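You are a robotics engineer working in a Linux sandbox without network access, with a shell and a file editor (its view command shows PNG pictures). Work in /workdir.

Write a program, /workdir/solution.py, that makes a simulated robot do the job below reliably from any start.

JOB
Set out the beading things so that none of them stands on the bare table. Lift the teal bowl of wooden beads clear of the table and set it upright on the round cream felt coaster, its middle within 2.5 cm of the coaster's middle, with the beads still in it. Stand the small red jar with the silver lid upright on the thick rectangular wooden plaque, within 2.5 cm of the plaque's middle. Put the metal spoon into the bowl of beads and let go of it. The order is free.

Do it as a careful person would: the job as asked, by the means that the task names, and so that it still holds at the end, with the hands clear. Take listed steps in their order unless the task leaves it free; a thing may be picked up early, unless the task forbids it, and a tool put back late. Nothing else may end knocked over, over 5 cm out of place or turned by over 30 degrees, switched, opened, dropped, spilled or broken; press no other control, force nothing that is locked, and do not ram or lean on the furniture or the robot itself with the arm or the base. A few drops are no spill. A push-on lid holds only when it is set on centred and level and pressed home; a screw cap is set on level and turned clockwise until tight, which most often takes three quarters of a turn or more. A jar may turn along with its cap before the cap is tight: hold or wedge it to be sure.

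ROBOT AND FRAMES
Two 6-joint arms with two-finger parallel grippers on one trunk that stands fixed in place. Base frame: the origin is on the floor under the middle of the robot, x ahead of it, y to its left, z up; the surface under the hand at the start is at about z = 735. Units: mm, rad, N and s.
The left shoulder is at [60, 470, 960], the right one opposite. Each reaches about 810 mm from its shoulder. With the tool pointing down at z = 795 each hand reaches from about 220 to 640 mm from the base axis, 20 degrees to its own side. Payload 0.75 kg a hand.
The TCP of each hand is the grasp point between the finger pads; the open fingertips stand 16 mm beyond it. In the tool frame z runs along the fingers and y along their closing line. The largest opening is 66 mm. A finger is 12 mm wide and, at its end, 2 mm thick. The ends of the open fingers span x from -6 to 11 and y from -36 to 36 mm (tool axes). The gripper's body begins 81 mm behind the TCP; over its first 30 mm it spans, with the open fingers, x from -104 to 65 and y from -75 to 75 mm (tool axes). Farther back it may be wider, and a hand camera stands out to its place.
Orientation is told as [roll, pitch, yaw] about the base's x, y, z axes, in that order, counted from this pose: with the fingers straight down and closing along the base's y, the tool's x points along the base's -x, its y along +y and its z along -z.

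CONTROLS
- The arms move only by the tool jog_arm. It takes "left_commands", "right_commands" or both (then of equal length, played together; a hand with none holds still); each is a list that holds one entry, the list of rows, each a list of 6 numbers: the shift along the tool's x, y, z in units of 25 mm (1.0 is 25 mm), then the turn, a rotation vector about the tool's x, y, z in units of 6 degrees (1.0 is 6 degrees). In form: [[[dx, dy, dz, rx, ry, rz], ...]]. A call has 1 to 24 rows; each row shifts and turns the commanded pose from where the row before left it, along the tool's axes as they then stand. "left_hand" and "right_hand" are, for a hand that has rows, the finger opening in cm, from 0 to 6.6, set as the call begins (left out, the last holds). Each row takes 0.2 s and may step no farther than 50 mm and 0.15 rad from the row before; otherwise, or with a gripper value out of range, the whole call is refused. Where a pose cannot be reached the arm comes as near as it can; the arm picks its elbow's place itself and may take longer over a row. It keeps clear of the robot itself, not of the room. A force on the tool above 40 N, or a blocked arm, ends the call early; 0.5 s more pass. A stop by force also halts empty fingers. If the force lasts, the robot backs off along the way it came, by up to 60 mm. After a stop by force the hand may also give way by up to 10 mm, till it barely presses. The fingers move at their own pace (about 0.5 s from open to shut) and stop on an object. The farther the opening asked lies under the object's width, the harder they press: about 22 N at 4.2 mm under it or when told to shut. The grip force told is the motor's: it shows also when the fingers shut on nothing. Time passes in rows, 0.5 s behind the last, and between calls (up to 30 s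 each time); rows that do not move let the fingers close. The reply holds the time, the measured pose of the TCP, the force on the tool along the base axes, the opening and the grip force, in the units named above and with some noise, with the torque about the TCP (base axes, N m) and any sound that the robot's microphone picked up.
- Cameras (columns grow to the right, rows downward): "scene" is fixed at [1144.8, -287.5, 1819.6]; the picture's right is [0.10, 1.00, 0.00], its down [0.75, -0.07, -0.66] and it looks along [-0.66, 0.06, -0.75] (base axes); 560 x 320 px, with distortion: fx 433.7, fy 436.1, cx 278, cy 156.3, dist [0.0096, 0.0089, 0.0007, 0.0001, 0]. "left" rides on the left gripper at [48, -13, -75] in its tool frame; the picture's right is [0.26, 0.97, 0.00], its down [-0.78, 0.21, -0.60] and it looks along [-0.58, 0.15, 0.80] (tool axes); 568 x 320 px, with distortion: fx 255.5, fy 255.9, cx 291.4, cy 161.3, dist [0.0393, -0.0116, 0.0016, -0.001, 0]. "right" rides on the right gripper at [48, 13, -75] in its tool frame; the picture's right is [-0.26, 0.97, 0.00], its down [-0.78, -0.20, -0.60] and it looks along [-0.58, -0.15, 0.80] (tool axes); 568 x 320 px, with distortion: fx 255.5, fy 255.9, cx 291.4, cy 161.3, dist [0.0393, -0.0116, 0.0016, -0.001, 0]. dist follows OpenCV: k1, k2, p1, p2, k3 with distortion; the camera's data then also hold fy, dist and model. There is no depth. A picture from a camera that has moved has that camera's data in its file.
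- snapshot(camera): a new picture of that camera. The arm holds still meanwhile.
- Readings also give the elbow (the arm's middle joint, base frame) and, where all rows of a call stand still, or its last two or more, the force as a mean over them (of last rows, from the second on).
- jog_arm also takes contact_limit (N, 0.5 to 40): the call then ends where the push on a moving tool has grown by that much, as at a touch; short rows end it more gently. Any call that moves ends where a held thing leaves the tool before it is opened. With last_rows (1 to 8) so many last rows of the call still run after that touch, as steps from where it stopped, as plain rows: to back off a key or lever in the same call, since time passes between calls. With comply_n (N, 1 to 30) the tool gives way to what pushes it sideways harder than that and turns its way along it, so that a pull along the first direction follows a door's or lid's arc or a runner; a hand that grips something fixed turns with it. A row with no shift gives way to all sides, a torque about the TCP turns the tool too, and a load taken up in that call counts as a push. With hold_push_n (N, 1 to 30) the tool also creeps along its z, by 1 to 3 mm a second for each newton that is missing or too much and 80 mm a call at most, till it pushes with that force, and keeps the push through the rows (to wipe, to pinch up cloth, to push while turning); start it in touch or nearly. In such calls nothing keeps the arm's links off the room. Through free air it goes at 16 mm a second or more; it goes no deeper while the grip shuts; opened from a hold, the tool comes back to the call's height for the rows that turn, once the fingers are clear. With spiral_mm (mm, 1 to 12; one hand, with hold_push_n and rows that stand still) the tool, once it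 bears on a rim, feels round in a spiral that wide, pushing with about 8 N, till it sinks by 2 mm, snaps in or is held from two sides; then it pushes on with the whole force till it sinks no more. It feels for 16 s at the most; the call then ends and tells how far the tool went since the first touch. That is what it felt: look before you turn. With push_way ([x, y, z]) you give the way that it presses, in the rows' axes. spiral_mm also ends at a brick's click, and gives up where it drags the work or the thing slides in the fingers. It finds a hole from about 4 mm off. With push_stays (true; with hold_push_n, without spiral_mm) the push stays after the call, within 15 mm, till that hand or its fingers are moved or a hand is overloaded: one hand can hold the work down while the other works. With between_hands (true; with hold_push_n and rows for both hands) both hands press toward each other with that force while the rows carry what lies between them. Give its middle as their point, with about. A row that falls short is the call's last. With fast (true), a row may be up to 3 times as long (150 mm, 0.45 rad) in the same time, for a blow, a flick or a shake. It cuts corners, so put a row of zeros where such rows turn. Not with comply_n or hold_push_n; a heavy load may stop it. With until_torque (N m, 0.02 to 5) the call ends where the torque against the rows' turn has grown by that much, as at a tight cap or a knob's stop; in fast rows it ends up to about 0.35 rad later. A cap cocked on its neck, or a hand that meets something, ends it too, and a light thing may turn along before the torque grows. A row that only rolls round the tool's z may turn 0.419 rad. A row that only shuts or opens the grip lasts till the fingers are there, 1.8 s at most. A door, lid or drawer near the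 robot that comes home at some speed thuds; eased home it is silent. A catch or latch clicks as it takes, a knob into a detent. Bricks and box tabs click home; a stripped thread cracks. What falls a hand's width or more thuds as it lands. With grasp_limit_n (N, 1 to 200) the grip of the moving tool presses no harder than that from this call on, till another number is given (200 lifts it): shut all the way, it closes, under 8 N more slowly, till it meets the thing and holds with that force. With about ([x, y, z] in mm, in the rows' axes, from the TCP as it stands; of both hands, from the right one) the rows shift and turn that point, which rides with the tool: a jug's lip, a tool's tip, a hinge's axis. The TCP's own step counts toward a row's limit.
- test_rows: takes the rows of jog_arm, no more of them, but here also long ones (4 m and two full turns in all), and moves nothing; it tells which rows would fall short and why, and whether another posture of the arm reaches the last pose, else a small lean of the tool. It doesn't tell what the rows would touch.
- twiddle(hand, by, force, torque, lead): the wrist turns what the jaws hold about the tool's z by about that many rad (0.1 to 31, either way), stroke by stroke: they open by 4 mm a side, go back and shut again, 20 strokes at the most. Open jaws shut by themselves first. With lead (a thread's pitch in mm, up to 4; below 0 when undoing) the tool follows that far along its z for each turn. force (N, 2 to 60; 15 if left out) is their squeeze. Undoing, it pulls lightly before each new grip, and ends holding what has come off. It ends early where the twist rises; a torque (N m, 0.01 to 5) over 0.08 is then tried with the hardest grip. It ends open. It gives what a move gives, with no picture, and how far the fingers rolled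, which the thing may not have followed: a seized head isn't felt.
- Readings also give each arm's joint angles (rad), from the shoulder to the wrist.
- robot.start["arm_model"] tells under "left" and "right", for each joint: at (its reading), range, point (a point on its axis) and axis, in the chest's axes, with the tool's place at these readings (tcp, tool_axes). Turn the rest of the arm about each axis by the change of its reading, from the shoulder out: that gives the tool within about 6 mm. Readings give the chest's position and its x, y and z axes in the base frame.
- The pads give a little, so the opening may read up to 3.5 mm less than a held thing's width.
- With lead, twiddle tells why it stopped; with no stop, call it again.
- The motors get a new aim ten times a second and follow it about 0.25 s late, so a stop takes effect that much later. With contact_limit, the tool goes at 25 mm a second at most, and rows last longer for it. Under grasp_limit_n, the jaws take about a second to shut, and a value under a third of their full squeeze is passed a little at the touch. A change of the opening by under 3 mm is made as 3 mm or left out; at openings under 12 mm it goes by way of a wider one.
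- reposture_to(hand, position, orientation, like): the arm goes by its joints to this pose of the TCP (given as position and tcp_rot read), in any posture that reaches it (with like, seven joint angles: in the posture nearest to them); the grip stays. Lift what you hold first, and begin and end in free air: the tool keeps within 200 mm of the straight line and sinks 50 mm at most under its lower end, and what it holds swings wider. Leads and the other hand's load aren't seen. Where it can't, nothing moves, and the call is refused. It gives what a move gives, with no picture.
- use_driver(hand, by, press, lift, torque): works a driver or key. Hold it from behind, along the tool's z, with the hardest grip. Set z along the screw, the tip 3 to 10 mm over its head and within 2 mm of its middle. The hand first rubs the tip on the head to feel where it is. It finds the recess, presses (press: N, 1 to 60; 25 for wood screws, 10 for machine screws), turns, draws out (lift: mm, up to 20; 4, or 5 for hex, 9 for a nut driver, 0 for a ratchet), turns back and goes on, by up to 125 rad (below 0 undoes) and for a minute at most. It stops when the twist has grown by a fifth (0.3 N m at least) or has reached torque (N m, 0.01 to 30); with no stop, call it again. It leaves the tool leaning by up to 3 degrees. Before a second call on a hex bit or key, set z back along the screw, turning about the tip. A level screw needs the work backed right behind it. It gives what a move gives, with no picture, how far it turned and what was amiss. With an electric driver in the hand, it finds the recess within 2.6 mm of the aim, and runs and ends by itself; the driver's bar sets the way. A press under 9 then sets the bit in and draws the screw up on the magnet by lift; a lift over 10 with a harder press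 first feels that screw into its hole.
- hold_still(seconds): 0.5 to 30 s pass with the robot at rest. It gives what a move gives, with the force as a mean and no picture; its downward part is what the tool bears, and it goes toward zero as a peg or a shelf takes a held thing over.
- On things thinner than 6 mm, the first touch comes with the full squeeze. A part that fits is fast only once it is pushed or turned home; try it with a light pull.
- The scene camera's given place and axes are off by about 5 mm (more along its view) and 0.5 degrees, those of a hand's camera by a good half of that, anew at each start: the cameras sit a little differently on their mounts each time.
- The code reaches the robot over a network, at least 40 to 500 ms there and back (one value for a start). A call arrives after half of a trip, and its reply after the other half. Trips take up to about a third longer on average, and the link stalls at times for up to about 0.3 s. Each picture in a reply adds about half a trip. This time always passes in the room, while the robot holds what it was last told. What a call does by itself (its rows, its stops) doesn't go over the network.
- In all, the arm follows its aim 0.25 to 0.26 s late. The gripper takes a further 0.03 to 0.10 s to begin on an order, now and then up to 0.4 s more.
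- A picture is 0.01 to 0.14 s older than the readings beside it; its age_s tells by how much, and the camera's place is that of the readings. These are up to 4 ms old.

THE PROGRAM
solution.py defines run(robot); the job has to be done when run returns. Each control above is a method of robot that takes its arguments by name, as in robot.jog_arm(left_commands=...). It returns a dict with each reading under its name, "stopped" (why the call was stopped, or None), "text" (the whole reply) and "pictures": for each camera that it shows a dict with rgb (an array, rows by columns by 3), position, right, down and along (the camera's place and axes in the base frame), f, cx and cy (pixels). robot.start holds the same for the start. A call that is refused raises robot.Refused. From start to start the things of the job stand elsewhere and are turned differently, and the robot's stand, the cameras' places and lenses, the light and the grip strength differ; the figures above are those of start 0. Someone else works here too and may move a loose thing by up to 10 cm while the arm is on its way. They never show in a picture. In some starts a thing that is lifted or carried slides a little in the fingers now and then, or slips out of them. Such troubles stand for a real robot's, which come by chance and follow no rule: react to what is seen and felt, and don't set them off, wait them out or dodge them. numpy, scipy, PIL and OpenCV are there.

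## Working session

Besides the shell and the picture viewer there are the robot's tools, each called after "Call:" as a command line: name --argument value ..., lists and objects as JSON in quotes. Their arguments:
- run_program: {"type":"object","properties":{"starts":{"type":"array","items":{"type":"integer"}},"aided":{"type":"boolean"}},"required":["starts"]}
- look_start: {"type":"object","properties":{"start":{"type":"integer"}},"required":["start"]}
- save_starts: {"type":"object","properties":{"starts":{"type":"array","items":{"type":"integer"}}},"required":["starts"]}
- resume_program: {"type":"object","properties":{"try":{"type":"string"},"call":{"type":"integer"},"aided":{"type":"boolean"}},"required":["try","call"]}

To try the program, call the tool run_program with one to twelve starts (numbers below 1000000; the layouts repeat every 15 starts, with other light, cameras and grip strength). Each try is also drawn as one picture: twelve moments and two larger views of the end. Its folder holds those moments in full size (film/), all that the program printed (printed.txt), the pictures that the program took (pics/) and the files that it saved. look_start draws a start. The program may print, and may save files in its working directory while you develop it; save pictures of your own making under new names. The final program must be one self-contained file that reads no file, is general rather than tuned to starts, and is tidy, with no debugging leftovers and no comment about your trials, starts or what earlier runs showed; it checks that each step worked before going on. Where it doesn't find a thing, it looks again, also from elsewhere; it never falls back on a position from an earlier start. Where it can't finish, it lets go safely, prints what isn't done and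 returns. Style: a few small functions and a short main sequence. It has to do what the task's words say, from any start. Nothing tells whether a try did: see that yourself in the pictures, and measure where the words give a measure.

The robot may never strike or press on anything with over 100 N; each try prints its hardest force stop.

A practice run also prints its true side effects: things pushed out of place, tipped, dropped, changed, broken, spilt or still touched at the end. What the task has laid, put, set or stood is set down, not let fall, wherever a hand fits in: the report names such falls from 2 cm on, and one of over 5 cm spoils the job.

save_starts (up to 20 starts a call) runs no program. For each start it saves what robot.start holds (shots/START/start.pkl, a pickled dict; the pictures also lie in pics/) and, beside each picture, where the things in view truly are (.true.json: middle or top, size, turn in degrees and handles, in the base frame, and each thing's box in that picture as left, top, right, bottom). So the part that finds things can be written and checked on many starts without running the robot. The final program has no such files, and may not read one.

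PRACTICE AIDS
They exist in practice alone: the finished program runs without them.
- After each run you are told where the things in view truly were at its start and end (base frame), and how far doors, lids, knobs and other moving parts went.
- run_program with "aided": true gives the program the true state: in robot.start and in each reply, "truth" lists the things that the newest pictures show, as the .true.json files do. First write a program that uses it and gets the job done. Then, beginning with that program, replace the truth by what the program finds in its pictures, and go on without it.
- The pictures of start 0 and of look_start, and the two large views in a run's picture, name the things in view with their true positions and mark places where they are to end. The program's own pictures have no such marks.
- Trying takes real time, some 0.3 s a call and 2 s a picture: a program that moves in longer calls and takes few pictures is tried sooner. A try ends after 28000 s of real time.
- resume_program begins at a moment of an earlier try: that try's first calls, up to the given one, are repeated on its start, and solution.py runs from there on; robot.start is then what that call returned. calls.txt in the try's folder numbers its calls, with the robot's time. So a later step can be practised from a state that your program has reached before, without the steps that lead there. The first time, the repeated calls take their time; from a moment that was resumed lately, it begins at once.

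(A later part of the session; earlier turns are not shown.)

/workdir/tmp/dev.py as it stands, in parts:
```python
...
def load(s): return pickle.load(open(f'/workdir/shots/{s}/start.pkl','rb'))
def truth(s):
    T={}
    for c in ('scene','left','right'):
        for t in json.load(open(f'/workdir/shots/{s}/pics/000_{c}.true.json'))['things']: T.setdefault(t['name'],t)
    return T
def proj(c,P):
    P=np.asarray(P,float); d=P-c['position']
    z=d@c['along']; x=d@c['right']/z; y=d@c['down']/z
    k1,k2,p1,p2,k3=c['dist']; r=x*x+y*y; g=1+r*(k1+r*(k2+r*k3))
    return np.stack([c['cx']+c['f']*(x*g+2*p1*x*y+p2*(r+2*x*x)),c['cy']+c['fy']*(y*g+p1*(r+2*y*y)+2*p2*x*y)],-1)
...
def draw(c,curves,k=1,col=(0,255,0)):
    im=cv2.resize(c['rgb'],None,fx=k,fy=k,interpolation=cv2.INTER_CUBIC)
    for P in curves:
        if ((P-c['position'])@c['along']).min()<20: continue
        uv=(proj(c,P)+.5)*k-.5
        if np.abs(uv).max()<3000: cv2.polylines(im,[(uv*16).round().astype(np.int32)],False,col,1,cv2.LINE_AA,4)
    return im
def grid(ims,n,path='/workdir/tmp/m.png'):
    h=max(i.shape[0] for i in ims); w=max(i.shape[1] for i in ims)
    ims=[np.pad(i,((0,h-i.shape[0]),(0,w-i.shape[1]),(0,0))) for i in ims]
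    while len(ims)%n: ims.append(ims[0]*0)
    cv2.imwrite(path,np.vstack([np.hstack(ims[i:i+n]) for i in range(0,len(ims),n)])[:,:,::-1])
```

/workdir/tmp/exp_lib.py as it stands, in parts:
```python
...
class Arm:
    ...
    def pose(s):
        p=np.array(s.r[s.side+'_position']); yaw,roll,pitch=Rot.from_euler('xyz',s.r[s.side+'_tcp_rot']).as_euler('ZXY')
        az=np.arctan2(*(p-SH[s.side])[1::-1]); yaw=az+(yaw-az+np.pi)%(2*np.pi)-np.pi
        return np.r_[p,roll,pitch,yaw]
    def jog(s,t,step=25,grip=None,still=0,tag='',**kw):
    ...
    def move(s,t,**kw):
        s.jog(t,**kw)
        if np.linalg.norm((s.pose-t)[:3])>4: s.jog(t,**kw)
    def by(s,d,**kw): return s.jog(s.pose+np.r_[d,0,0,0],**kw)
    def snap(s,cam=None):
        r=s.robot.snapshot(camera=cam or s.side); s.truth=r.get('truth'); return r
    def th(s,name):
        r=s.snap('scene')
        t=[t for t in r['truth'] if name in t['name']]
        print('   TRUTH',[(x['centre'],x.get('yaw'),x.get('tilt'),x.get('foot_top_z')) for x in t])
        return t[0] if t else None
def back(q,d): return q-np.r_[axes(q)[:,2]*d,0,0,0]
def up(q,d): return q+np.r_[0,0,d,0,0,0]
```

```bash
cd /workdir; head -n -9 runs/006_start0/printed.txt | sed 's/  */ /g; s/\[\]$//' | cut -c1-170
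```

```text
 t 4.8 [ 231.5 499.9 1048.6] [-1. 0. 0.] err [ 1.5 -0.1 -1.4] F [10.9, 2.1, 4.6] w 66.0 0.1 
 TRUTH [([299.0, -23.0, 763.0], 97.0, 0, [735.0, 791.0])]
 TRUTH [([448.0, -294.0, 741.0], 2.0, 0, [735.0, 747.0])]
 t 8.9 [ 247.9 -125.9 925. ] [ 20. -0. -28.] err [ 2.8 -2.1 5. ] F [2.2, 2.5, 7.7] w 49.9 0.0 
 t 10.0 [ 244.7 -122.5 919.5] [ 20. -0. -28.] err [-0.4 1.3 -0.5] F [2.2, 1.9, 6.9] w 49.9 0.1 
 t 11.9 [ 252.7 -105.5 851.4] [ 19. 0. -28.] err [-3.7 -2.8 -2.8] F [-4.8, -4.6, 4.5] w 49.9 0.1 
 t 13.0 [ 255.3 -103.6 851.2] [ 20. 0. -28.] err [-1.1 -0.9 -3. ] F [-4.7, -7.6, 2.4] w 49.9 0.1 
 t 14.8 [262.9 -91.3 823.6] [ 20. 0. -28.] err [0.9 0.8 2.3] F [-7.1, -10.8, 3.7] w 49.9 0.0 
 t 17.2 [270.6 -79.4 779.2] [ 20. -0. -28.] err [ 1.3 -0.8 0.2] F [-6.0, -11.8, 4.7] w 49.9 0.0 
 TRUTH [([299.0, -23.0, 763.0], 97.0, 0, [735.0, 791.0])]
 t 20.5 [271.2 -78.9 777.1] [ 20. -0. -28.] err [ 0.6 0.5 -2.1] F [-2.6, -7.0, 1.6] w 3.6 21.8 
 TRUTH [([296.0, -19.0, 766.0], 101.0, 4, [731.0, 800.0])]
 t 23.9 [268.5 -84.2 817.5] [ 18. -0. -29.] err [ -2.7 -5.3 -19.6] F [0.3, -1.4, -14.1] w 3.6 22.3 
 TRUTH [([294.0, -25.0, 805.0], 101.0, 2, [774.0, 835.0])]
 t 29.3 [ 391.6 -309.4 830.7] [ 20. 2. -66.] err [ 1. 10.6 -0.3] F [9.8, 7.0, -9.5] w 3.6 22.1 
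 t 30.3 [ 391.7 -319.5 831.1] [ 20. 0. -66.] err [1.1 0.5 0.1] F [13.6, 6.4, -9.0] w 3.6 22.2 
 TRUTH [([447.0, -288.0, 820.0], 64.0, 4, [786.0, 854.0])]
 t 33.3 [ 393.9 -320.3 819.9] [ 22. -0. -66.] err [ 3.3 -0.3 13.9] F [2.4, 1.7, 5.4] w 3.6 22.0 
 TRUTH [([450.0, -288.0, 809.0], 64.0, 5, [772.0, 847.0])]
 t 34.9 [ 393.9 -320.1 816.5] [ 22. -0. -66.] err [ 0. 0.2 -0.9] F [2.8, 1.1, 5.3] w 3.6 22.0 
[([450.0, -288.0, 807.0], 5)]
 t 35.9 [ 394.2 -320.2 814.3] [ 22. -0. -66.] err [ 0.3 -0.1 0.3] F [3.9, 1.8, 5.2] w 3.6 22.2 
[([451.0, -288.0, 805.0], 5)]
 t 36.9 [ 394.1 -320.8 811.5] [ 22. -0. -66.] err [-0.1 -0.6 -0.3] F [1.3, 2.2, 4.5] w 3.6 21.7 
[([450.0, -288.0, 802.0], 5)]
 t 38.0 [ 394.3 -320.8 809.7] [ 22. -0. -66.] err [0.2 0. 0.7] F [2.2, 1.1, 4.8] w 3.6 21.8 
[([451.0, -288.0, 800.0], 5)]
 t 39.0 [ 394.2 -320.7 807.2] [ 22. -0. -66.] err [-0.1 0.1 0. ] F [2.9, 1.0, 4.3] w 3.6 22.0 
[([451.0, -288.0, 797.0], 5)]
 t 40.1 [ 394.5 -320.6 805.1] [ 22. -0. -66.] err [0.3 0.1 0.4] F [2.7, 1.0, 5.3] w 3.6 21.9 
[([451.0, -288.0, 796.0], 5)]
 t 41.2 [ 394.4 -320.7 802.4] [ 22. -0. -66.] err [-0.1 -0.1 -0.2] F [3.4, 0.1, 4.8] w 3.6 22.6 
[([451.0, -288.0, 793.0], 5)]
 t 42.2 [ 394.2 -321.1 799.1] [ 22. -0. -66.] err [-0.2 -0.4 -0.8] F [2.3, 0.3, 5.6] w 3.6 22.3 
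[([451.0, -288.0, 789.0], 5)]
 t 43.2 [ 394.3 -320.8 797.2] [ 22. -0. -66.] err [0.1 0.3 0.6] F [4.0, -0.7, 5.1] w 3.6 22.6 
[([451.0, -288.0, 787.0], 5)]
 t 45.8 [ 393.6 -321.4 796.5] [ 21. -0. -66.] err [-0.7 -0.6 -0.7] F [-1.2, -1.3, -0.1] w 34.6 0.0 
 TRUTH [([455.0, -287.0, 775.0], 64.0, 0, [747.0, 803.0])]
 t 48.7 [ 360.4 -335.2 882.8] [ 21. -0. -66.] err [ 0.4 0.8 -6.8] F [12.6, 5.3, -4.9] w 34.6 0.0 
 t 49.7 [ 356.3 -336.6 887.4] [ 21. -0. -66.] err [-3.7 -0.6 -2.2] F [4.5, 3.6, -9.2] w 34.6 0.1 
 TRUTH [([424.0, -110.0, 742.0], -96.0, 0, [735.0, 749.0])]
 t 56.0 [428.3 -93.7 911.3] [-1. -0. 83.] err [ 2.3 -2.7 9.3] F [-16.9, -18.5, -2.5] w 49.7 0.0 
 t 57.0 [426.7 -91.8 902.3] [-0. 1. 84.] err [ 0.7 -0.8 0.3] F [-14.8, -15.5, -0.4] w 49.7 0.1 
 t 59.1 [427.8 -87. 826. ] [-0. -1. 84.] err [1.8 4. 4. ] F [4.7, 3.6, 5.2] w 49.7 0.1 
 t 60.2 [424.5 -90.1 820.2] [ 0. -0. 84.] err [-1.5 0.9 -1.8] F [3.9, 4.8, 4.6] w 49.7 0.0 
 t 62.0 [423.7 -91.1 784.3] [ 0. 0. 84.] err [-2.3 -0.1 2.3] F [-0.2, 0.5, 4.6] w 49.7 0.1 
 t 64.1 [426.4 -90. 763.4] [-0. -0. 84.] err [ 0.4 1. -0.6] F [1.7, 2.9, 4.7] w 29.5 0.1 
 t 65.8 [426.5 -90.8 758.2] [-0. -0. 84.] err [ 0.5 0.2 21.2] F [9.0, 9.4, -0.4] w 29.5 0.1 stopped in row 4 (right hand): the force on the tool changed by as muc 
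 t 67.8 [426.3 -91. 758.1] [ 0. 0. 84.] err [-0.2 -0.2 -0.1] F [6.4, 6.9, -1.5] w 29.5 0.1 
 t 69.9 [425.8 -91.5 758.2] [ 0. 0. 84.] err [-0.5 -0.5 0.1] F [2.4, 3.5, 0.3] w 5.8 22.0 
 TRUTH [([424.0, -111.0, 742.0], -96.0, 0, [735.0, 749.0])]
 t 73.3 [421.9 -96.1 793.2] [ 1. 1. 84.] err [ -3.9 -4.6 -55. ] F [1.9, 0.3, 0.8] w 0.0 17.9 stopped in row 6 (right hand): the held thing left the tool; the comma 
 t 75.3 [422.1 -96.1 830.4] [ 1. 2. 84.] err [ -3.7 -4.6 -17.8] F [-1.3, -2.1, -8.7] w 0.0 17.2 
 TRUTH [([422.0, -114.0, 742.0], -96.0, 13, [732.0, 753.0])]
 TRUTH [([455.0, -287.0, 775.0], 64.0, 0, [747.0, 803.0])]
 t 79.3 [ 488.4 -255. 866.9] [ 1. -23. 41.] err [1.2 5. 6.9] F [16.4, 7.9, -3.7] w 0.0 17.1 
 t 80.3 [ 487.2 -259.1 862.1] [ 0. -23. 40.] err [0. 0.9 2.1] F [15.1, 7.1, -2.8] w 0.0 17.2 
 TRUTH [([422.0, -114.0, 742.0], -96.0, 13, [732.0, 753.0])]
 t 83.6 [ 491. -259.4 839.7] [ -0. -24. 39.] err [ 3.8 0.6 14.7] F [1.7, 0.0, 5.3] w 0.0 17.2 
 TRUTH [([422.0, -114.0, 742.0], -96.0, 13, [732.0, 753.0])]
 t 85.1 [ 491.6 -259.4 837. ] [ -0. -24. 40.] err [ 0.6 0. -0.2] F [4.1, 1.5, 6.3] w 0.0 17.3 
[([455.0, -287.0, 775.0], 0), ([422.0, -114.0, 742.0], 13)]
 t 86.1 [ 491.7 -259.6 834.3] [ -1. -24. 40.] err [ 0.1 -0.2 -0.2] F [4.1, 2.1, 6.0] w 0.0 17.2 
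[([455.0, -287.0, 775.0], 0), ([422.0, -114.0, 742.0], 13)]
 t 87.2 [ 491.6 -259.4 832.8] [ -0. -24. 40.] err [-0.1 0.2 1. ] F [3.8, 1.0, 6.0] w 0.0 17.2 
[([455.0, -287.0, 775.0], 0), ([422.0, -114.0, 742.0], 13)]
 t 88.2 [ 492. -259.4 830.5] [ -0. -24. 40.] err [0.4 0. 0.2] F [4.3, 1.6, 7.1] w 0.0 17.6 
[([455.0, -287.0, 775.0], 0), ([422.0, -114.0, 742.0], 13)]
 t 89.2 [ 491.5 -259.5 827.4] [ -0. -24. 40.] err [-0.5 -0.1 -0.6] F [2.0, 1.1, 6.0] w 0.0 17.4 
[([455.0, -287.0, 775.0], 0), ([422.0, -114.0, 742.0], 13)]
 t 90.3 [ 491.8 -259.4 824.4] [ -0. -24. 40.] err [ 0.3 0.1 -0.5] F [3.9, 1.9, 7.0] w 0.0 17.4 
[([455.0, -287.0, 775.0], 0), ([422.0, -114.0, 742.0], 13)]
 t 91.3 [ 491.8 -259.6 821.3] [ -0. -24. 40.] err [ 0. -0.2 -0.6] F [2.7, -0.2, 6.3] w 0.0 17.7 
[([455.0, -287.0, 775.0], 0), ([422.0, -114.0, 742.0], 13)]
 t 92.3 [ 491.8 -259.7 819.2] [ -1. -24. 39.] err [ 0. -0.1 0.4] F [3.1, 1.0, 6.5] w 0.0 17.5 
[([455.0, -287.0, 775.0], 0), ([422.0, -114.0, 742.0], 13)]
 t 93.4 [ 491.3 -259.8 816.8] [ -0. -24. 40.] err [-0.5 -0.1 0.1] F [1.7, 0.6, 5.3] w 0.0 17.2 
[([455.0, -287.0, 775.0], 0), ([422.0, -114.0, 742.0], 13)]
 t 94.5 [ 491.6 -259.6 814.2] [ -1. -24. 40.] err [ 0.3 0.2 -0.1] F [3.0, 1.6, 5.6] w 0.0 17.2 
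[([455.0, -287.0, 775.0], 0), ([422.0, -114.0, 742.0], 13)]
 t 95.5 [ 491.5 -259.6 811.8] [ -0. -24. 40.] err [-0.1 0. 0.1] F [2.4, 0.5, 6.2] w 0.0 16.8 
[([455.0, -287.0, 775.0], 0), ([422.0, -114.0, 742.0], 13)]
 t 96.6 [ 491. -259.7 808.8] [ -0. -24. 40.] err [-0.5 -0.1 -0.5] F [-0.4, 0.0, 6.4] w 0.0 17.3 
[([455.0, -287.0, 775.0], 0), ([422.0, -114.0, 742.0], 13)]
 t 97.6 [ 491.5 -259.6 806.3] [ -0. -24. 39.] err [0.5 0.1 0. ] F [1.7, 0.6, 6.0] w 0.0 17.6 
[([455.0, -287.0, 775.0], 0), ([422.0, -114.0, 742.0], 13)]
 t 98.6 [ 492. -259.3 804.7] [ -0. -24. 39.] err [0.5 0.3 0.9] F [4.8, 1.2, 6.6] w 0.0 16.8 
[([455.0, -287.0, 775.0], 0), ([422.0, -114.0, 742.0], 13)]
 t 99.6 [ 491.8 -259.1 802.8] [ -0. -24. 40.] err [-0.2 0.2 0.6] F [4.8, 2.2, 5.8] w 0.0 17.4 
[([455.0, -287.0, 775.0], 0), ([422.0, -114.0, 742.0], 13)]
 t 100.6 [ 491.6 -259.3 799.9] [ -0. -24. 40.] err [-0.2 -0.2 -0.4] F [4.9, 1.5, 6.3] w 0.0 17.5 
[([455.0, -287.0, 775.0], 0), ([422.0, -114.0, 742.0], 13)]
 t 103.6 [ 491.2 -258.5 799.7] [ -0. -24. 40.] err [-0.4 0.8 -0.2] F [-0.8, 1.0, 0.4] w 25.0 0.1 
 TRUTH [([422.0, -114.0, 742.0], -96.0, 13, [732.0, 753.0])]
 t 106.5 [ 459.3 -282.7 875.7] [ -0. -23. 40.] err [ -0.5 1.4 -15.4] F [13.9, 6.3, -5.8] w 25.0 0.0 
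 t 107.6 [ 458. -285.3 889.9] [ -0. -23. 40.] err [-1.8 -1.2 -1.2] F [7.3, 4.1, -7.4] w 25.0 0.1 
 TRUTH [([422.0, -114.0, 742.0], -96.0, 13, [732.0, 753.0])]
 TRUTH [([460.0, -418.0, 768.0], 44.0, 0, [735.0, 801.0])]
 TRUTH [([547.0, -147.0, 743.0], -171.0, 0, [735.0, 751.0])]
 t 110.8 [ 454. -286. 916.8] [ 0. -23. 40.] err [-4. -0.7 -3.1] F [-1.1, -0.2, -10.2] w 66.0 0.0 
 t 111.9 [ 457.3 -286.2 921.8] [ -0. -23. 40.] err [-0.7 -0.9 1.9] F [-2.1, 1.0, -10.0] w 66.0 0.0 
 t 114.0 [ 428.3 -420.5 928.2] [ 1. -16. 7.] err [6.8 2.5 3.3] F [15.4, 2.4, -3.0] w 66.0 0.0 
 t 115.0 [ 421.2 -424.9 925.3] [ 0. -15. 7.] err [-0.3 -1.9 0.4] F [16.2, 0.5, -2.5] w 66.0 0.2 
 t 117.1 [ 438.4 -422.8 868. ] [ 0. -16. 7.] err [-1.1 -2.1 10.7] F [3.3, 0.5, 8.0] w 66.0 0.1 
 t 118.1 [ 436.1 -421. 854.7] [ -0. -15. 7.] err [-3.4 -0.3 -2.6] F [-9.2, -1.6, 3.1] w 66.0 0.0 
 t 119.9 [ 445.1 -418.9 827.6] [ -0. -15. 8.] err [-2.1 0.8 -0.7] F [-13.4, -2.6, 3.2] w 66.0 0.0 
 t 122.6 [ 461.1 -416.4 781.4] [ 0. -15. 8.] err [1.1 1.6 1.4] F [-12.8, -0.3, 5.7] w 66.0 0.1 
 t 125.1 [ 462.6 -416.7 780.8] [ 0. -15. 7.] err [ 1.5 -0.3 -0.6] F [-10.1, -1.9, 5.0] w 48.7 21.7 
 TRUTH [([460.0, -417.0, 768.0], 44.0, 0, [735.0, 801.0])]
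 t 129.2 [ 458.1 -416.6 874.6] [ 0. -13. 7.] err [ -4.5 0.1 -16.2] F [-1.9, 1.5, -11.0] w 49.9 21.6 
 t 130.4 [ 461.9 -416.4 891.3] [ 0. -15. 7.] err [-0.7 0.3 0.5] F [-1.5, 1.2, -11.9] w 49.9 22.3 
 TRUTH [([462.0, -416.0, 853.0], 49.0, 5, [817.0, 888.0])]
 t 136.0 [ 552.2 -150.9 900.5] [ -1. -17. 33.] err [ 5.2 -3.9 14.5] F [-20.8, -14.4, -3.7] w 49.7 20.7 
 t 137.4 [ 549.4 -146.5 890.1] [ -0. -15. 34.] err [2.4 0.5 4.1] F [-11.1, -7.3, 0.5] w 49.4 20.7 
 TRUTH [([547.0, -147.0, 847.0], 78.0, 5, [811.0, 882.0]), ([830.0, 80.0, 760.0], -90.0, 0, [735.0, 786.0])]
 t 141.2 [ 551.5 -143.1 825.3] [ 0. -17. 34.] err [ 4.5 3.9 14.3] F [-5.5, -4.9, 11.0] w 49.4 21.1 
```

```bash
cd /workdir/tmp; cat > v.py <<'E'
import sys,glob,os
from dev import *
d=sys.argv[1]; cam=sys.argv[2]; sel=eval('slice('+sys.argv[3]+')') if len(sys.argv)>3 else slice(None); k=float(sys.argv[4]) if len(sys.argv)>4 else .6
fs=sorted(sum([glob.glob(f'/workdir/runs/{d}/pics/*_{c}.png') for c in cam.split(',')],[]))[sel]
ims=[]
for f in fs:
    im=cv2.resize(cv2.imread(f)[:,:,::-1],None,fx=k,fy=k,interpolation=cv2.INTER_AREA)
    cv2.putText(im,os.path.basename(f)[:-4],(3,14),0,.5,(255,255,0),1); ims.append(im)
grid(ims,int(1420//ims[0].shape[1]))
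E
python3 v.py 006_start0 right 1,21
```

```text
(no output)
```

View /workdir/tmp/m.png

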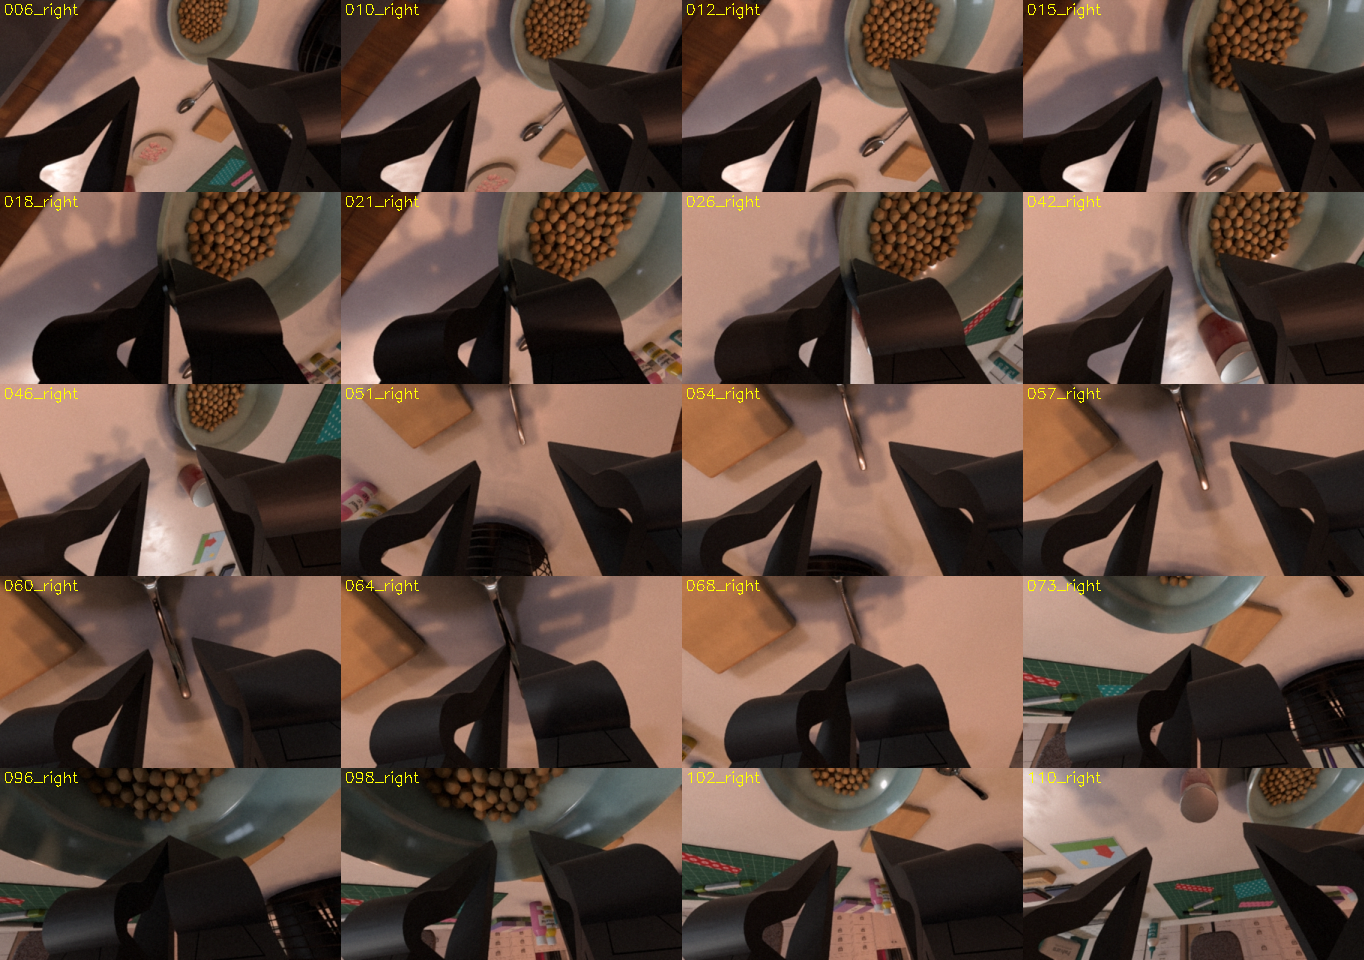

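```bash
cd /workdir/tmp; cat > a.py <<'E'
from dev import *
import glob
def pic(f):
    c=json.load(open(f[:-4]+'.json')); c={k:(np.array(v) if isinstance(v,list) else v) for k,v in c.items()}; c['rgb']=cv2.imread(f)[:,:,::-1].copy(); return c
def feats(c):
    rgb=cv2.GaussianBlur(c['rgb'].astype(np.float32),(0,0),.8)+6
    L=np.log(rgb); a=L[...,0]-L[...,1]; b=L[...,2]-L[...,1]; l=L.mean(2)
    m=l>np.percentile(l,70)
    return a-np.median(a[m]),b-np.median(b[m]),l-np.median(l[m]),np.median(rgb[m],0)
S={k:[] for k in 'bowl beads pink jar plaque felt table'.split()}
for s in range(75):
    c=load(s)['pictures']['scene']; T=truth(s); a,b,l,t=feats(c); F=np.dstack([a,b,l])
    def reg(p,r):
        g=np.mgrid[-r:r+1:2,-r:r+1:2].reshape(2,-1).T; g=g[np.hypot(*g.T)<=r]
        uv=proj(c,np.c_[g,0*g[:,0]]+p).round().astype(int); return F[uv[:,1].clip(0,319),uv[:,0].clip(0,559)]
    v=reg(np.array(T['wood bead bowl']['centre'])+[0,0,20],68)
    S['bowl'].append(np.median(v[v[:,0]<np.percentile(v[:,0],40)],0))
    S['beads'].append(np.median(v[v[:,1]<np.percentile(v[:,1],15)],0))
    v=reg(np.array(T['wool coaster']['centre'])+[0,0,6],48)
    S['pink'].append(np.median(v[v[:,0]>np.percentile(v[:,0],75)],0)); S['felt'].append(np.median(v[v[:,0]<np.percentile(v[:,0],40)],0))
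    v=reg(np.array(T['bead jar']['centre'])+[0,0,-5],40)
    S['jar'].append(np.median(v[v[:,0]>np.percentile(v[:,0],88)],0))
    v=reg(np.array(T['wooden plaque']['centre'])+[0,0,8],25); S['plaque'].append(np.median(v,0)); S['table'].append(t)
np.set_printoptions(precision=2,suppress=True)
for k,v in S.items(): v=np.array(v); print(k,v.min(0),np.median(v,0),v.max(0))
ims=[]
for c in [load(37)['pictures']['scene'],load(10)['pictures']['scene']]+[pic(f'/workdir/runs/006_start0/pics/{n}_right.png') for n in ('012','057','113')  if glob.glob(f'/workdir/runs/006_start0/pics/{n}_right.png')]+[pic('/workdir/runs/002_start0/pics/011_right.png')]:
    a,b,l,t=feats(c)
    g=lambda x:cv2.applyColorMap((x*200+128).clip(0,255).astype(np.uint8),cv2.COLORMAP_TURBO)[:,:,::-1]
    ims+=[cv2.resize(i,None,fx=.8,fy=.8,interpolation=cv2.INTER_AREA) for i in (c['rgb'],g(a),g(b))]
grid(ims,3)
E
python3 a.py; ls ../runs/006_start0/pics/*right.png | tail -9
```

```text
bowl [-0.3  -0.09 -0.72] [-0.19  0.04 -0.43] [-0.08  0.11 -0.16]
beads [ 0.14 -0.52 -1.51] [ 0.23 -0.44 -1.15] [ 0.33 -0.31 -0.9 ]
pink [ 0.21 -0.1  -0.42] [ 0.25 -0.03 -0.25] [ 0.3   0.01 -0.18]
jar [ 0.1  -0.12 -1.24] [ 0.5  -0.03 -0.92] [0.68 0.1  0.01]
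plaque [ 0.07 -0.34 -0.38] [ 0.19 -0.31 -0.33] [ 0.23 -0.09  0.01]
felt [-0.02 -0.12 -0.38] [ 0.05 -0.06 -0.18] [ 0.13  0.03 -0.09]
table [167.06 132.33 115.45] [200.92 160.16 137.33] [260.8  217.81 190.56]
../runs/006_start0/pics/114_right.png
../runs/006_start0/pics/116_right.png
../runs/006_start0/pics/119_right.png
../runs/006_start0/pics/121_right.png
../runs/006_start0/pics/125_right.png
../runs/006_start0/pics/129_right.png
../runs/006_start0/pics/132_right.png
../runs/006_start0/pics/137_right.png
../runs/006_start0/pics/141_right.png
```

View /workdir/tmp/m.png

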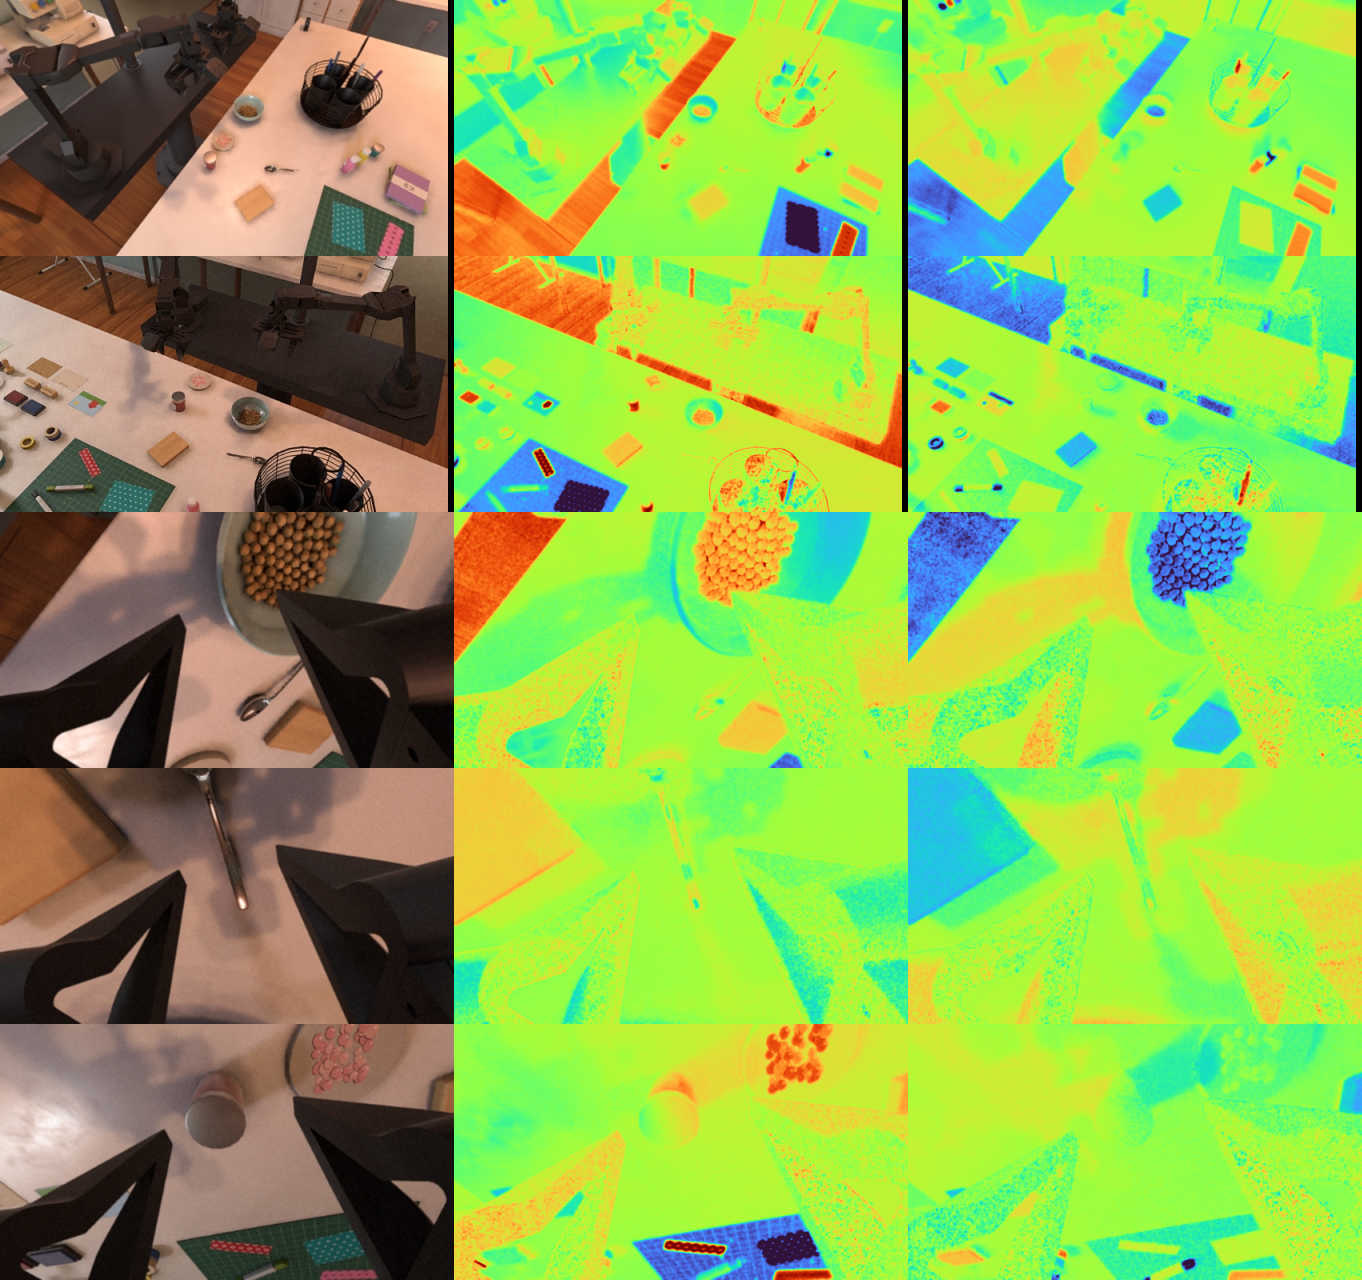

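```bash
cd /workdir; cat tmp/exp_lib.py > solution.py; cat >> solution.py <<'E'
def run(robot):
    a=Arm(robot,'right'); l=Arm(robot,'left')
    l.move(np.array([230,500,1050,0,0,0.]))
    t=a.th('spoon'); h=np.array(t['handles'][0]); yaw=D(t['yaw']); c=np.array(t['centre'])
    # side views of spoon, bowl, jar, coaster
    for p,z in (((424-105,-110-5),775),):
        q=np.r_[p,z+100,0,D(-25),0]; q[1]-=70; q[5]=0
    a.move(np.r_[424-30,-110,870,0,D(10),0],grip=66); a.snap()
    a.move(np.r_[424+5,-110,800,0,D(10),0]); a.snap()
    a.move(np.r_[424+5,-110,870,0,D(10),0])
    a.move(np.r_[448+20,-294,870,0,D(10),0]); a.snap()
    a.move(np.r_[460-90,-418,870,0,D(-30),0]); a.snap()
    a.move(np.r_[460-70,-418,800,0,D(-35),0]); a.snap()
    a.move(np.r_[300,-300,900,0,D(-30),D(60)])
    a.move(np.r_[299-0,-23-150,800,0,D(-35),D(90)]); a.snap()
    a.move(np.r_[299-0,-23-150,900,0,D(-35),D(90)])
    # spoon grasp with the head toward the tool's -x
    g=np.r_[h[:2],752,0,0,yaw]
    a.move(back(g,150),grip=50); a.snap()
    a.move(back(g,70)); a.snap()
    a.move(back(g,30)); a.snap()
    a.jog(back(g,10),grip=30,step=8)
    for i in range(12):
        z=a.pose[2]; a.by([0,0,-2.5])
        if z-a.pose[2]<1: break
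    a.snap()
    a.by([0,0,2]); a.by([0,0,0],grip=0,still=4); a.snap(); a.th('spoon')
    a.move(up(a.pose,100),step=10); a.snap(); a.th('spoon')
    b=np.array(a.th('bowl')['centre']); yaw=D(70)
    u=np.array([np.cos(yaw),np.sin(yaw)])
    p=np.r_[b[:2]-u*42,800,0,D(22),yaw]
    a.move(up(p,50)); a.snap(); a.th('spoon')
    a.jog(up(p,5),step=6); a.th('spoon')
    f=a.r['right_wrist_force'][2]
    for i in range(16):
        a.by([0,0,-2.5]); print([ (t['centre'],t['tilt']) for t in a.r['truth'] if 'bowl' in t['name'] or 'spoon' in t['name']])
        if a.r['right_wrist_force'][2]>f+5: break
    a.snap()
    a.by([0,0,0],grip=25,still=4); a.snap(); a.th('spoon')
    a.move(up(a.pose,100)); a.snap(); a.th('spoon')
    print('\n'*1500)
E
```

```text
(no output)
```

Call:
run_program --starts '[0]' --aided true

```text
start 0: the program ran to its end; ended at 89 s after 72 calls; force stops 0; side effects: none; picture: runs/007_start0/film.png
truly, at the start (base frame, mm): wood bead bowl middle [299.0, -23.0, 763.0], turned 97.0 degrees; wool coaster middle [448.0, -294.0, 741.0], turned 2.0 degrees; bead jar middle [460.0, -418.0, 768.0], turned 44.0 degrees; wooden plaque middle [547.0, -147.0, 743.0], turned -171.0 degrees; bead spoon middle [424.0, -110.0, 742.0], turned -96.0 degrees; black caddy cup middle [537.0, 197.0, 827.0], turned -90.0 degrees; felt pen middle [535.0, 282.0, 860.0], turned -90.0 degrees; felt pen middle [587.0, 273.0, 860.0], turned -90.0 degrees; black caddy cup middle [643.0, 168.0, 827.0], turned -90.0 degrees; turning tool caddy basket middle [604.0, 236.0, 804.0], turned to -0.0 degrees (shut 0.0, open 360.0); felt pen middle [544.0, 334.0, 860.0], turned -90.0 degrees; felt pen middle [641.0, 253.0, 860.0], turned -90.0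 degrees; black caddy cup middle [565.0, 303.0, 827.0], turned -90.0 degrees; felt pen middle [596.0, 324.0, 860.0], turned -90.0 degrees; felt pen middle [693.0, 244.0, 860.0], turned -90.0 degrees; felt pen middle [651.0, 305.0, 860.0], turned -90.0 degrees
truly, at the end (base frame, mm): wood bead bowl middle [299.0, -23.0, 763.0], turned 97.0 degrees; wool coaster middle [448.0, -294.0, 741.0], turned 2.0 degrees; bead jar middle [460.0, -418.0, 768.0], turned 44.0 degrees; wooden plaque middle [547.0, -147.0, 743.0], turned -171.0 degrees; bead spoon middle [290.0, -48.0, 780.0], turned 70.0 degrees; black caddy cup middle [537.0, 197.0, 827.0], turned -90.0 degrees; felt pen middle [544.0, 334.0, 860.0], turned -90.0 degrees; felt pen middle [535.0, 282.0, 860.0], turned -90.0 degrees; black caddy cup middle [643.0, 168.0, 827.0], turned -90.0 degrees; turning tool caddy basket middle [604.0, 236.0, 804.0], turned to -0.0 degrees (shut 0.0, open 360.0); felt pen middle [596.0, 324.0, 860.0], turned -90.0 degrees; felt pen middle [587.0, 273.0, 860.0], turned -90.0 degrees
truly, parts that move: turning tool caddy basket turns from 0 (shut) to 360 (open) degrees: -0 at the start, -0 to -0 on the way, -0 at the end
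. 22. 70.] err [-0.1  0.2  0. ] F [1.4, 0.7, 4.8] w 6.5 22.5  []
[([299.0, -23.0, 763.0], 0), ([289.0, -47.0, 783.0], 23)]
 t 78.8 [284.7 -59.4 795.6] [ 0. 22. 70.] err [-0.2  0.   0. ] F [1.0, 1.4, 4.8] w 6.5 22.2  []
[([299.0, -23.0, 763.0], 0), ([289.0, -47.0, 781.0], 23)]
 t 79.9 [284.7 -59.4 794.6] [ 0. 22. 70.] err [0.  0.  1.5] F [2.2, 4.9, 7.4] w 6.5 21.9  []
[([299.0, -23.0, 763.0], 0), ([289.0, -47.0, 780.0], 23)]
 t 81.0 [284.8 -58.8 794.1] [ 0. 21. 70.] err [0.1 0.6 2. ] F [2.8, 2.3, 9.5] w 6.5 21.1  []
[([299.0, -23.0, 763.0], 0), ([289.0, -46.0, 779.0], 25)]
 t 84.3 [284.7 -58.8 793.9] [ 0. 21. 70.] err [-0.1  0.  -0.2] F [0.3, 2.8, -0.7] w 25.4 0.0  []
   TRUTH [([290.0, -48.0, 780.0], 70.0, 23, [746.0, 815.0])]
 t 87.0 [281.9 -63.5 867.8] [ 0. 24. 70.] err [ -2.8  -4.7 -26.1] F [-1.6, -2.8, -8.8] w 25.4 0.1  []
 t 88.2 [284.4 -58.7 892.8] [ 0. 22. 70.] err [-0.3  0.1 -1.1] F [-1.4, -3.0, -8.8] w 25.4 0.0  []
   TRUTH [([290.0, -48.0, 780.0], 70.0, 23, [745.0, 815.0])]
```

```bash
cd /workdir; grep -v '^$' runs/007_start0/printed.txt | tail -n 44 | head -n 34 | sed 's/  */ /g; s/\[\]$//' | cut -c1-130; cd tmp; python3 v.py 007_start0 right 1,16 0.8
```

```text
 t 33.0 [ 360.8 -376.6 816.1] [ -1. -32. 17.] err [ 61.8 -203.6 -83.9] F [7.4, 3.4, -10.9] w 66.0 0.0 
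 t 34.1 [ 359.7 -373.5 817.1] [ -1. -33. 18.] err [ 60.7 -200.5 -82.9] F [9.8, 1.9, -11.3] w 66.0 0.0 
 t 35.6 [ 356.4 -372. 815.9] [ -1. -32. 17.] err [ -69.6 -281. -86.1] F [-0.3, 2.8, -10.5] w 49.9 0.0 
 t 36.7 [ 356. -370. 816.2] [ -0. -31. 16.] err [ -70. -279. -85.8] F [-2.9, 3.1, -7.4] w 49.9 0.0 
 t 38.2 [ 357.2 -366.1 817.5] [ -1. -31. 15.] err [ -68.8 -275.1 -4.5] F [-3.4, -0.9, -1.9] w 49.9 0.1 
 t 42.7 [432.2 -93.6 831.4] [ 1. 0. -96.] err [ 6.2 -2.6 9.4] F [-16.0, -16.0, 0.1] w 49.9 0.0 
 t 44.3 [428.5 -87.6 786.8] [ 1. 0. -96.] err [2.5 3.4 4.8] F [4.1, 4.0, 4.7] w 49.9 0.1 
 t 45.4 [425.4 -89.1 781.6] [ 0. 0. -96.] err [-0.6 1.9 -0.4] F [3.3, 3.6, 3.6] w 49.9 0.0 
 t 47.3 [422.5 -92. 758.8] [ -1. -1. -96.] err [-3.5 -1. -3.2] F [-10.3, -9.2, 5.2] w 30.0 0.1 
 t 48.3 [422.5 -92.4 756.9] [ -1. -1. -96.] err [ 0. -0.4 0.6] F [-7.7, -7.7, 4.9] w 30.0 0.1 
 t 49.4 [422.6 -92.2 754.1] [ -1. -1. -96.] err [ 0.1 0.2 -0.3] F [-7.9, -7.7, 5.8] w 30.0 0.1 
 t 50.4 [422.9 -92.1 752.4] [ -1. -1. -96.] err [0.3 0.1 0.8] F [-6.0, -4.7, 5.4] w 30.0 0.0 
 t 51.4 [423.3 -92.1 751.5] [ -1. -1. -96.] err [0.4 0. 1.6] F [-9.2, -9.4, 6.8] w 30.0 0.2 
 t 53.0 [423.5 -92.1 751.4] [ -1. -1. -96.] err [ 0.2 0. -2.1] F [-2.8, -1.5, 5.9] w 29.5 0.2 
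 t 55.0 [424.5 -92.2 751.1] [ -1. -0. -96.] err [ 1. -0.1 -0.3] F [5.7, 7.5, 6.6] w 6.5 21.8 
 TRUTH [([423.0, -110.0, 742.0], -94.0, 1, [735.0, 750.0])]
 t 58.8 [419.3 -97.5 827.6] [ -2. -2. -96.] err [ -5.2 -5.3 -23.5] F [-3.2, -1.7, -8.8] w 6.5 21.9 
 t 60.2 [425. -92.2 850.7] [ -1. -0. -96.] err [ 0.5 0. -0.4] F [2.2, 2.3, -8.1] w 6.5 21.8 
 TRUTH [([424.0, -110.0, 842.0], -95.0, 1, [835.0, 850.0])]
 TRUTH [([299.0, -23.0, 763.0], 97.0, 0, [735.0, 791.0])]
 t 68.4 [289.8 -58.7 868.6] [-1. 19. 69.] err [ 5.2 3.8 18.6] F [-6.1, -13.0, -1.4] w 6.5 22.0 
 t 69.4 [285.4 -63.7 850.7] [-0. 22. 70.] err [ 0.8 -1.2 0.7] F [-10.0, -20.1, 0.1] w 6.5 21.9 
 TRUTH [([289.0, -51.0, 836.0], 71.0, 24, [801.0, 870.0])]
 t 73.0 [284.9 -59.8 808.3] [ 0. 22. 70.] err [0.3 2.7 3.3] F [0.1, 0.6, 4.4] w 6.5 22.3 
 TRUTH [([289.0, -47.0, 793.0], 72.0, 23, [759.0, 827.0])]
 t 74.6 [284.9 -59.4 806.1] [ 0. 22. 70.] err [0. 0.4 0.3] F [1.5, 3.2, 5.2] w 6.5 21.9 
[([299.0, -23.0, 763.0], 0), ([289.0, -47.0, 791.0], 23)]
 t 75.7 [284.7 -59.6 803.3] [ 0. 22. 70.] err [-0.2 -0.2 -0.3] F [1.0, 1.3, 4.6] w 6.5 21.8 
[([299.0, -23.0, 763.0], 0), ([289.0, -47.0, 789.0], 23)]
 t 76.7 [285. -59.6 800.6] [ 0. 22. 70.] err [ 0.3 0. -0.2] F [0.2, -0.8, 4.5] w 6.5 21.7 
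[([299.0, -23.0, 763.0], 0), ([289.0, -47.0, 786.0], 23)]
 t 77.7 [284.9 -59.4 798.1] [ 0. 22. 70.] err [-0.1 0.2 0. ] F [1.4, 0.7, 4.8] w 6.5 22.5 
[([299.0, -23.0, 763.0], 0), ([289.0, -47.0, 783.0], 23)]
 t 78.8 [284.7 -59.4 795.6] [ 0. 22. 70.] err [-0.2 0. 0. ] F [1.0, 1.4, 4.8] w 6.5 22.2 
```

View /workdir/tmp/m.png

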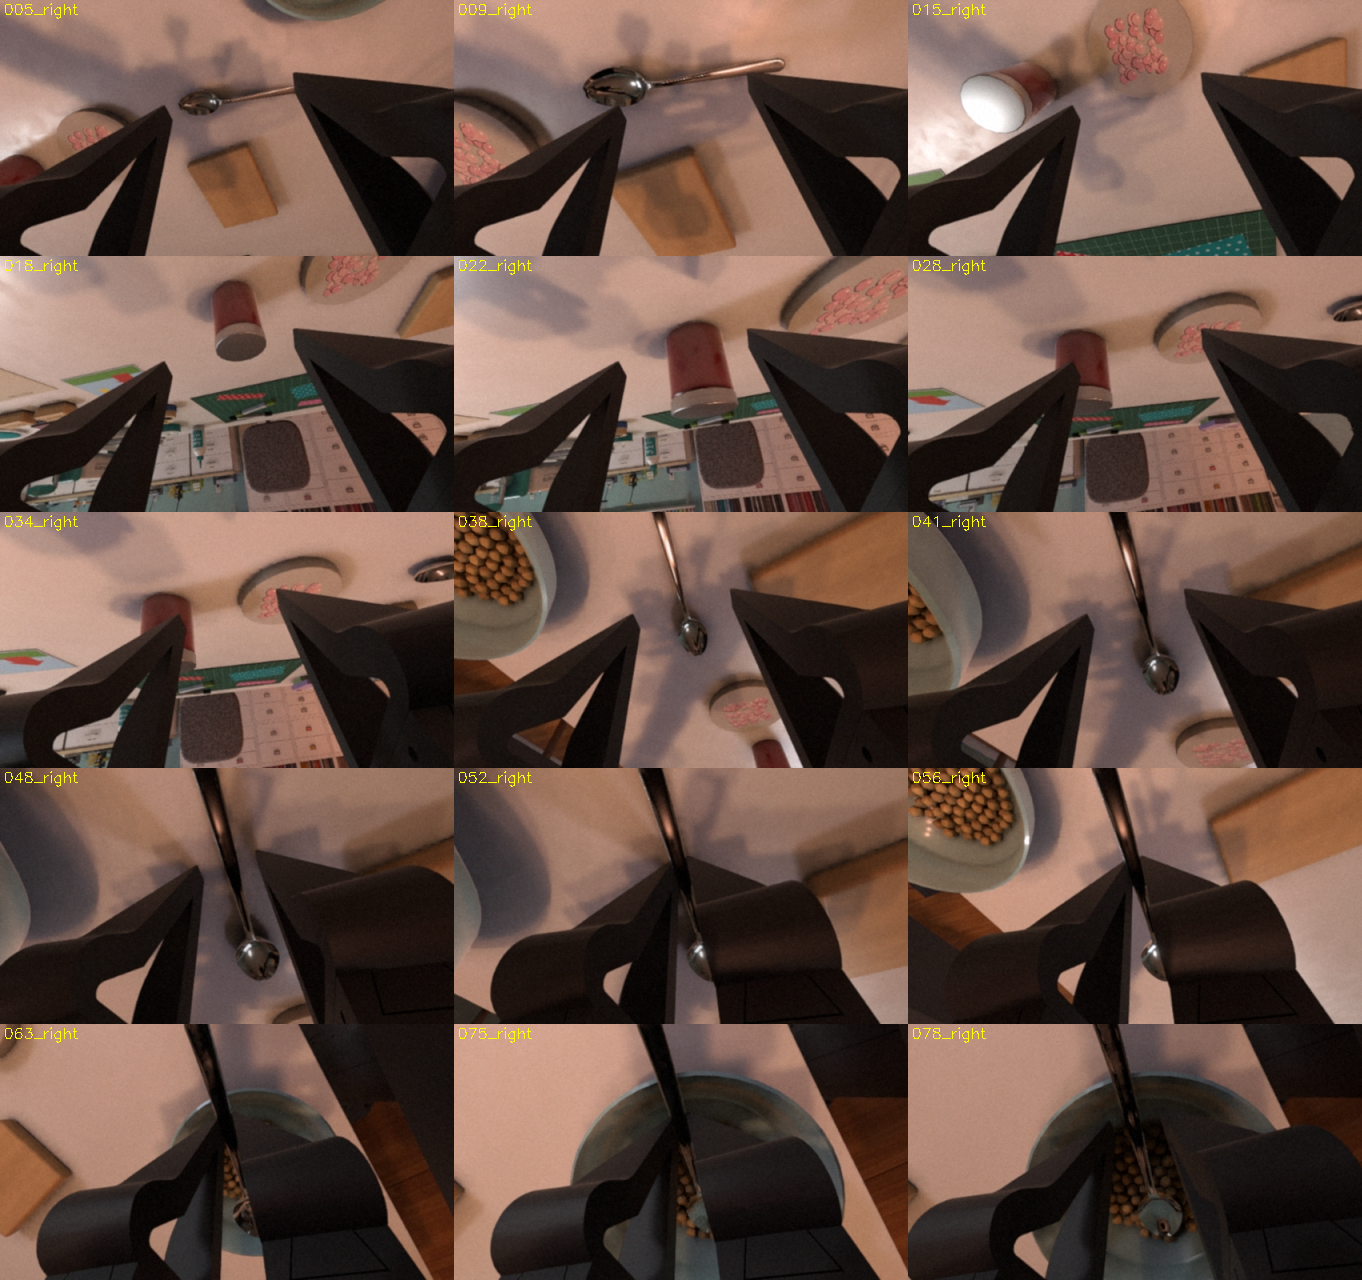

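```bash
cd /workdir; grep -v '^$' runs/007_start0/printed.txt | sed -n 11,17p | cut -c1-110; cd tmp; cat > a.py <<'E'
from dev import *
ims=[]
for s in (13,1,11,8):
    c=load(s)['pictures']['scene']
    y=np.linspace(-600,600,30)
    ims.append(draw(c,[np.c_[160+0*y,y,833+0*y],np.c_[160+0*y,y,783+0*y]],1.2))
grid(ims,2)
E
python3 a.py
```

```text
 t 22.0 [ 372.2 -415.8  875.3] [  0. -30.  -0.] err [2.2 2.2 5.3] F [12.0, 4.2, -1.7] w 66.0 0.1  []
 t 23.0 [ 370.  -418.5  873.3] [  0. -31.   0.] err [ 0.  -0.5  3.3] F [9.1, 4.2, -1.3] w 66.0 0.1  []
 t 25.4 [ 391.6 -418.2  807.1] [  1. -36.  -1.] err [ 1.6 -0.2  7.1] F [3.6, 1.2, 5.4] w 66.0 0.0  []
 t 26.4 [ 387.5 -420.7  797.5] [ -0. -34.  -0.] err [-2.5 -2.7 -2.5] F [-4.5, -4.4, 6.2] w 66.0 0.1  []
 t 28.4 [ 368.  -390.8  815.3] [ -0. -33.  14.] err [ 68.  -90.8 -84.7] F [10.2, 3.4, -12.0] w 66.0 0.1  []
 t 29.4 [ 366.3 -388.2  816.8] [ -0. -32.  15.] err [ 66.3 -88.2 -83.2] F [11.0, 1.5, -11.6] w 66.0 0.1  []
 t 30.4 [ 363.6 -383.3  816.2] [ -0. -32.  16.] err [  64.6 -210.3   16.2] F [11.7, 3.6, -8.7] w 66.0 0.0  []
```

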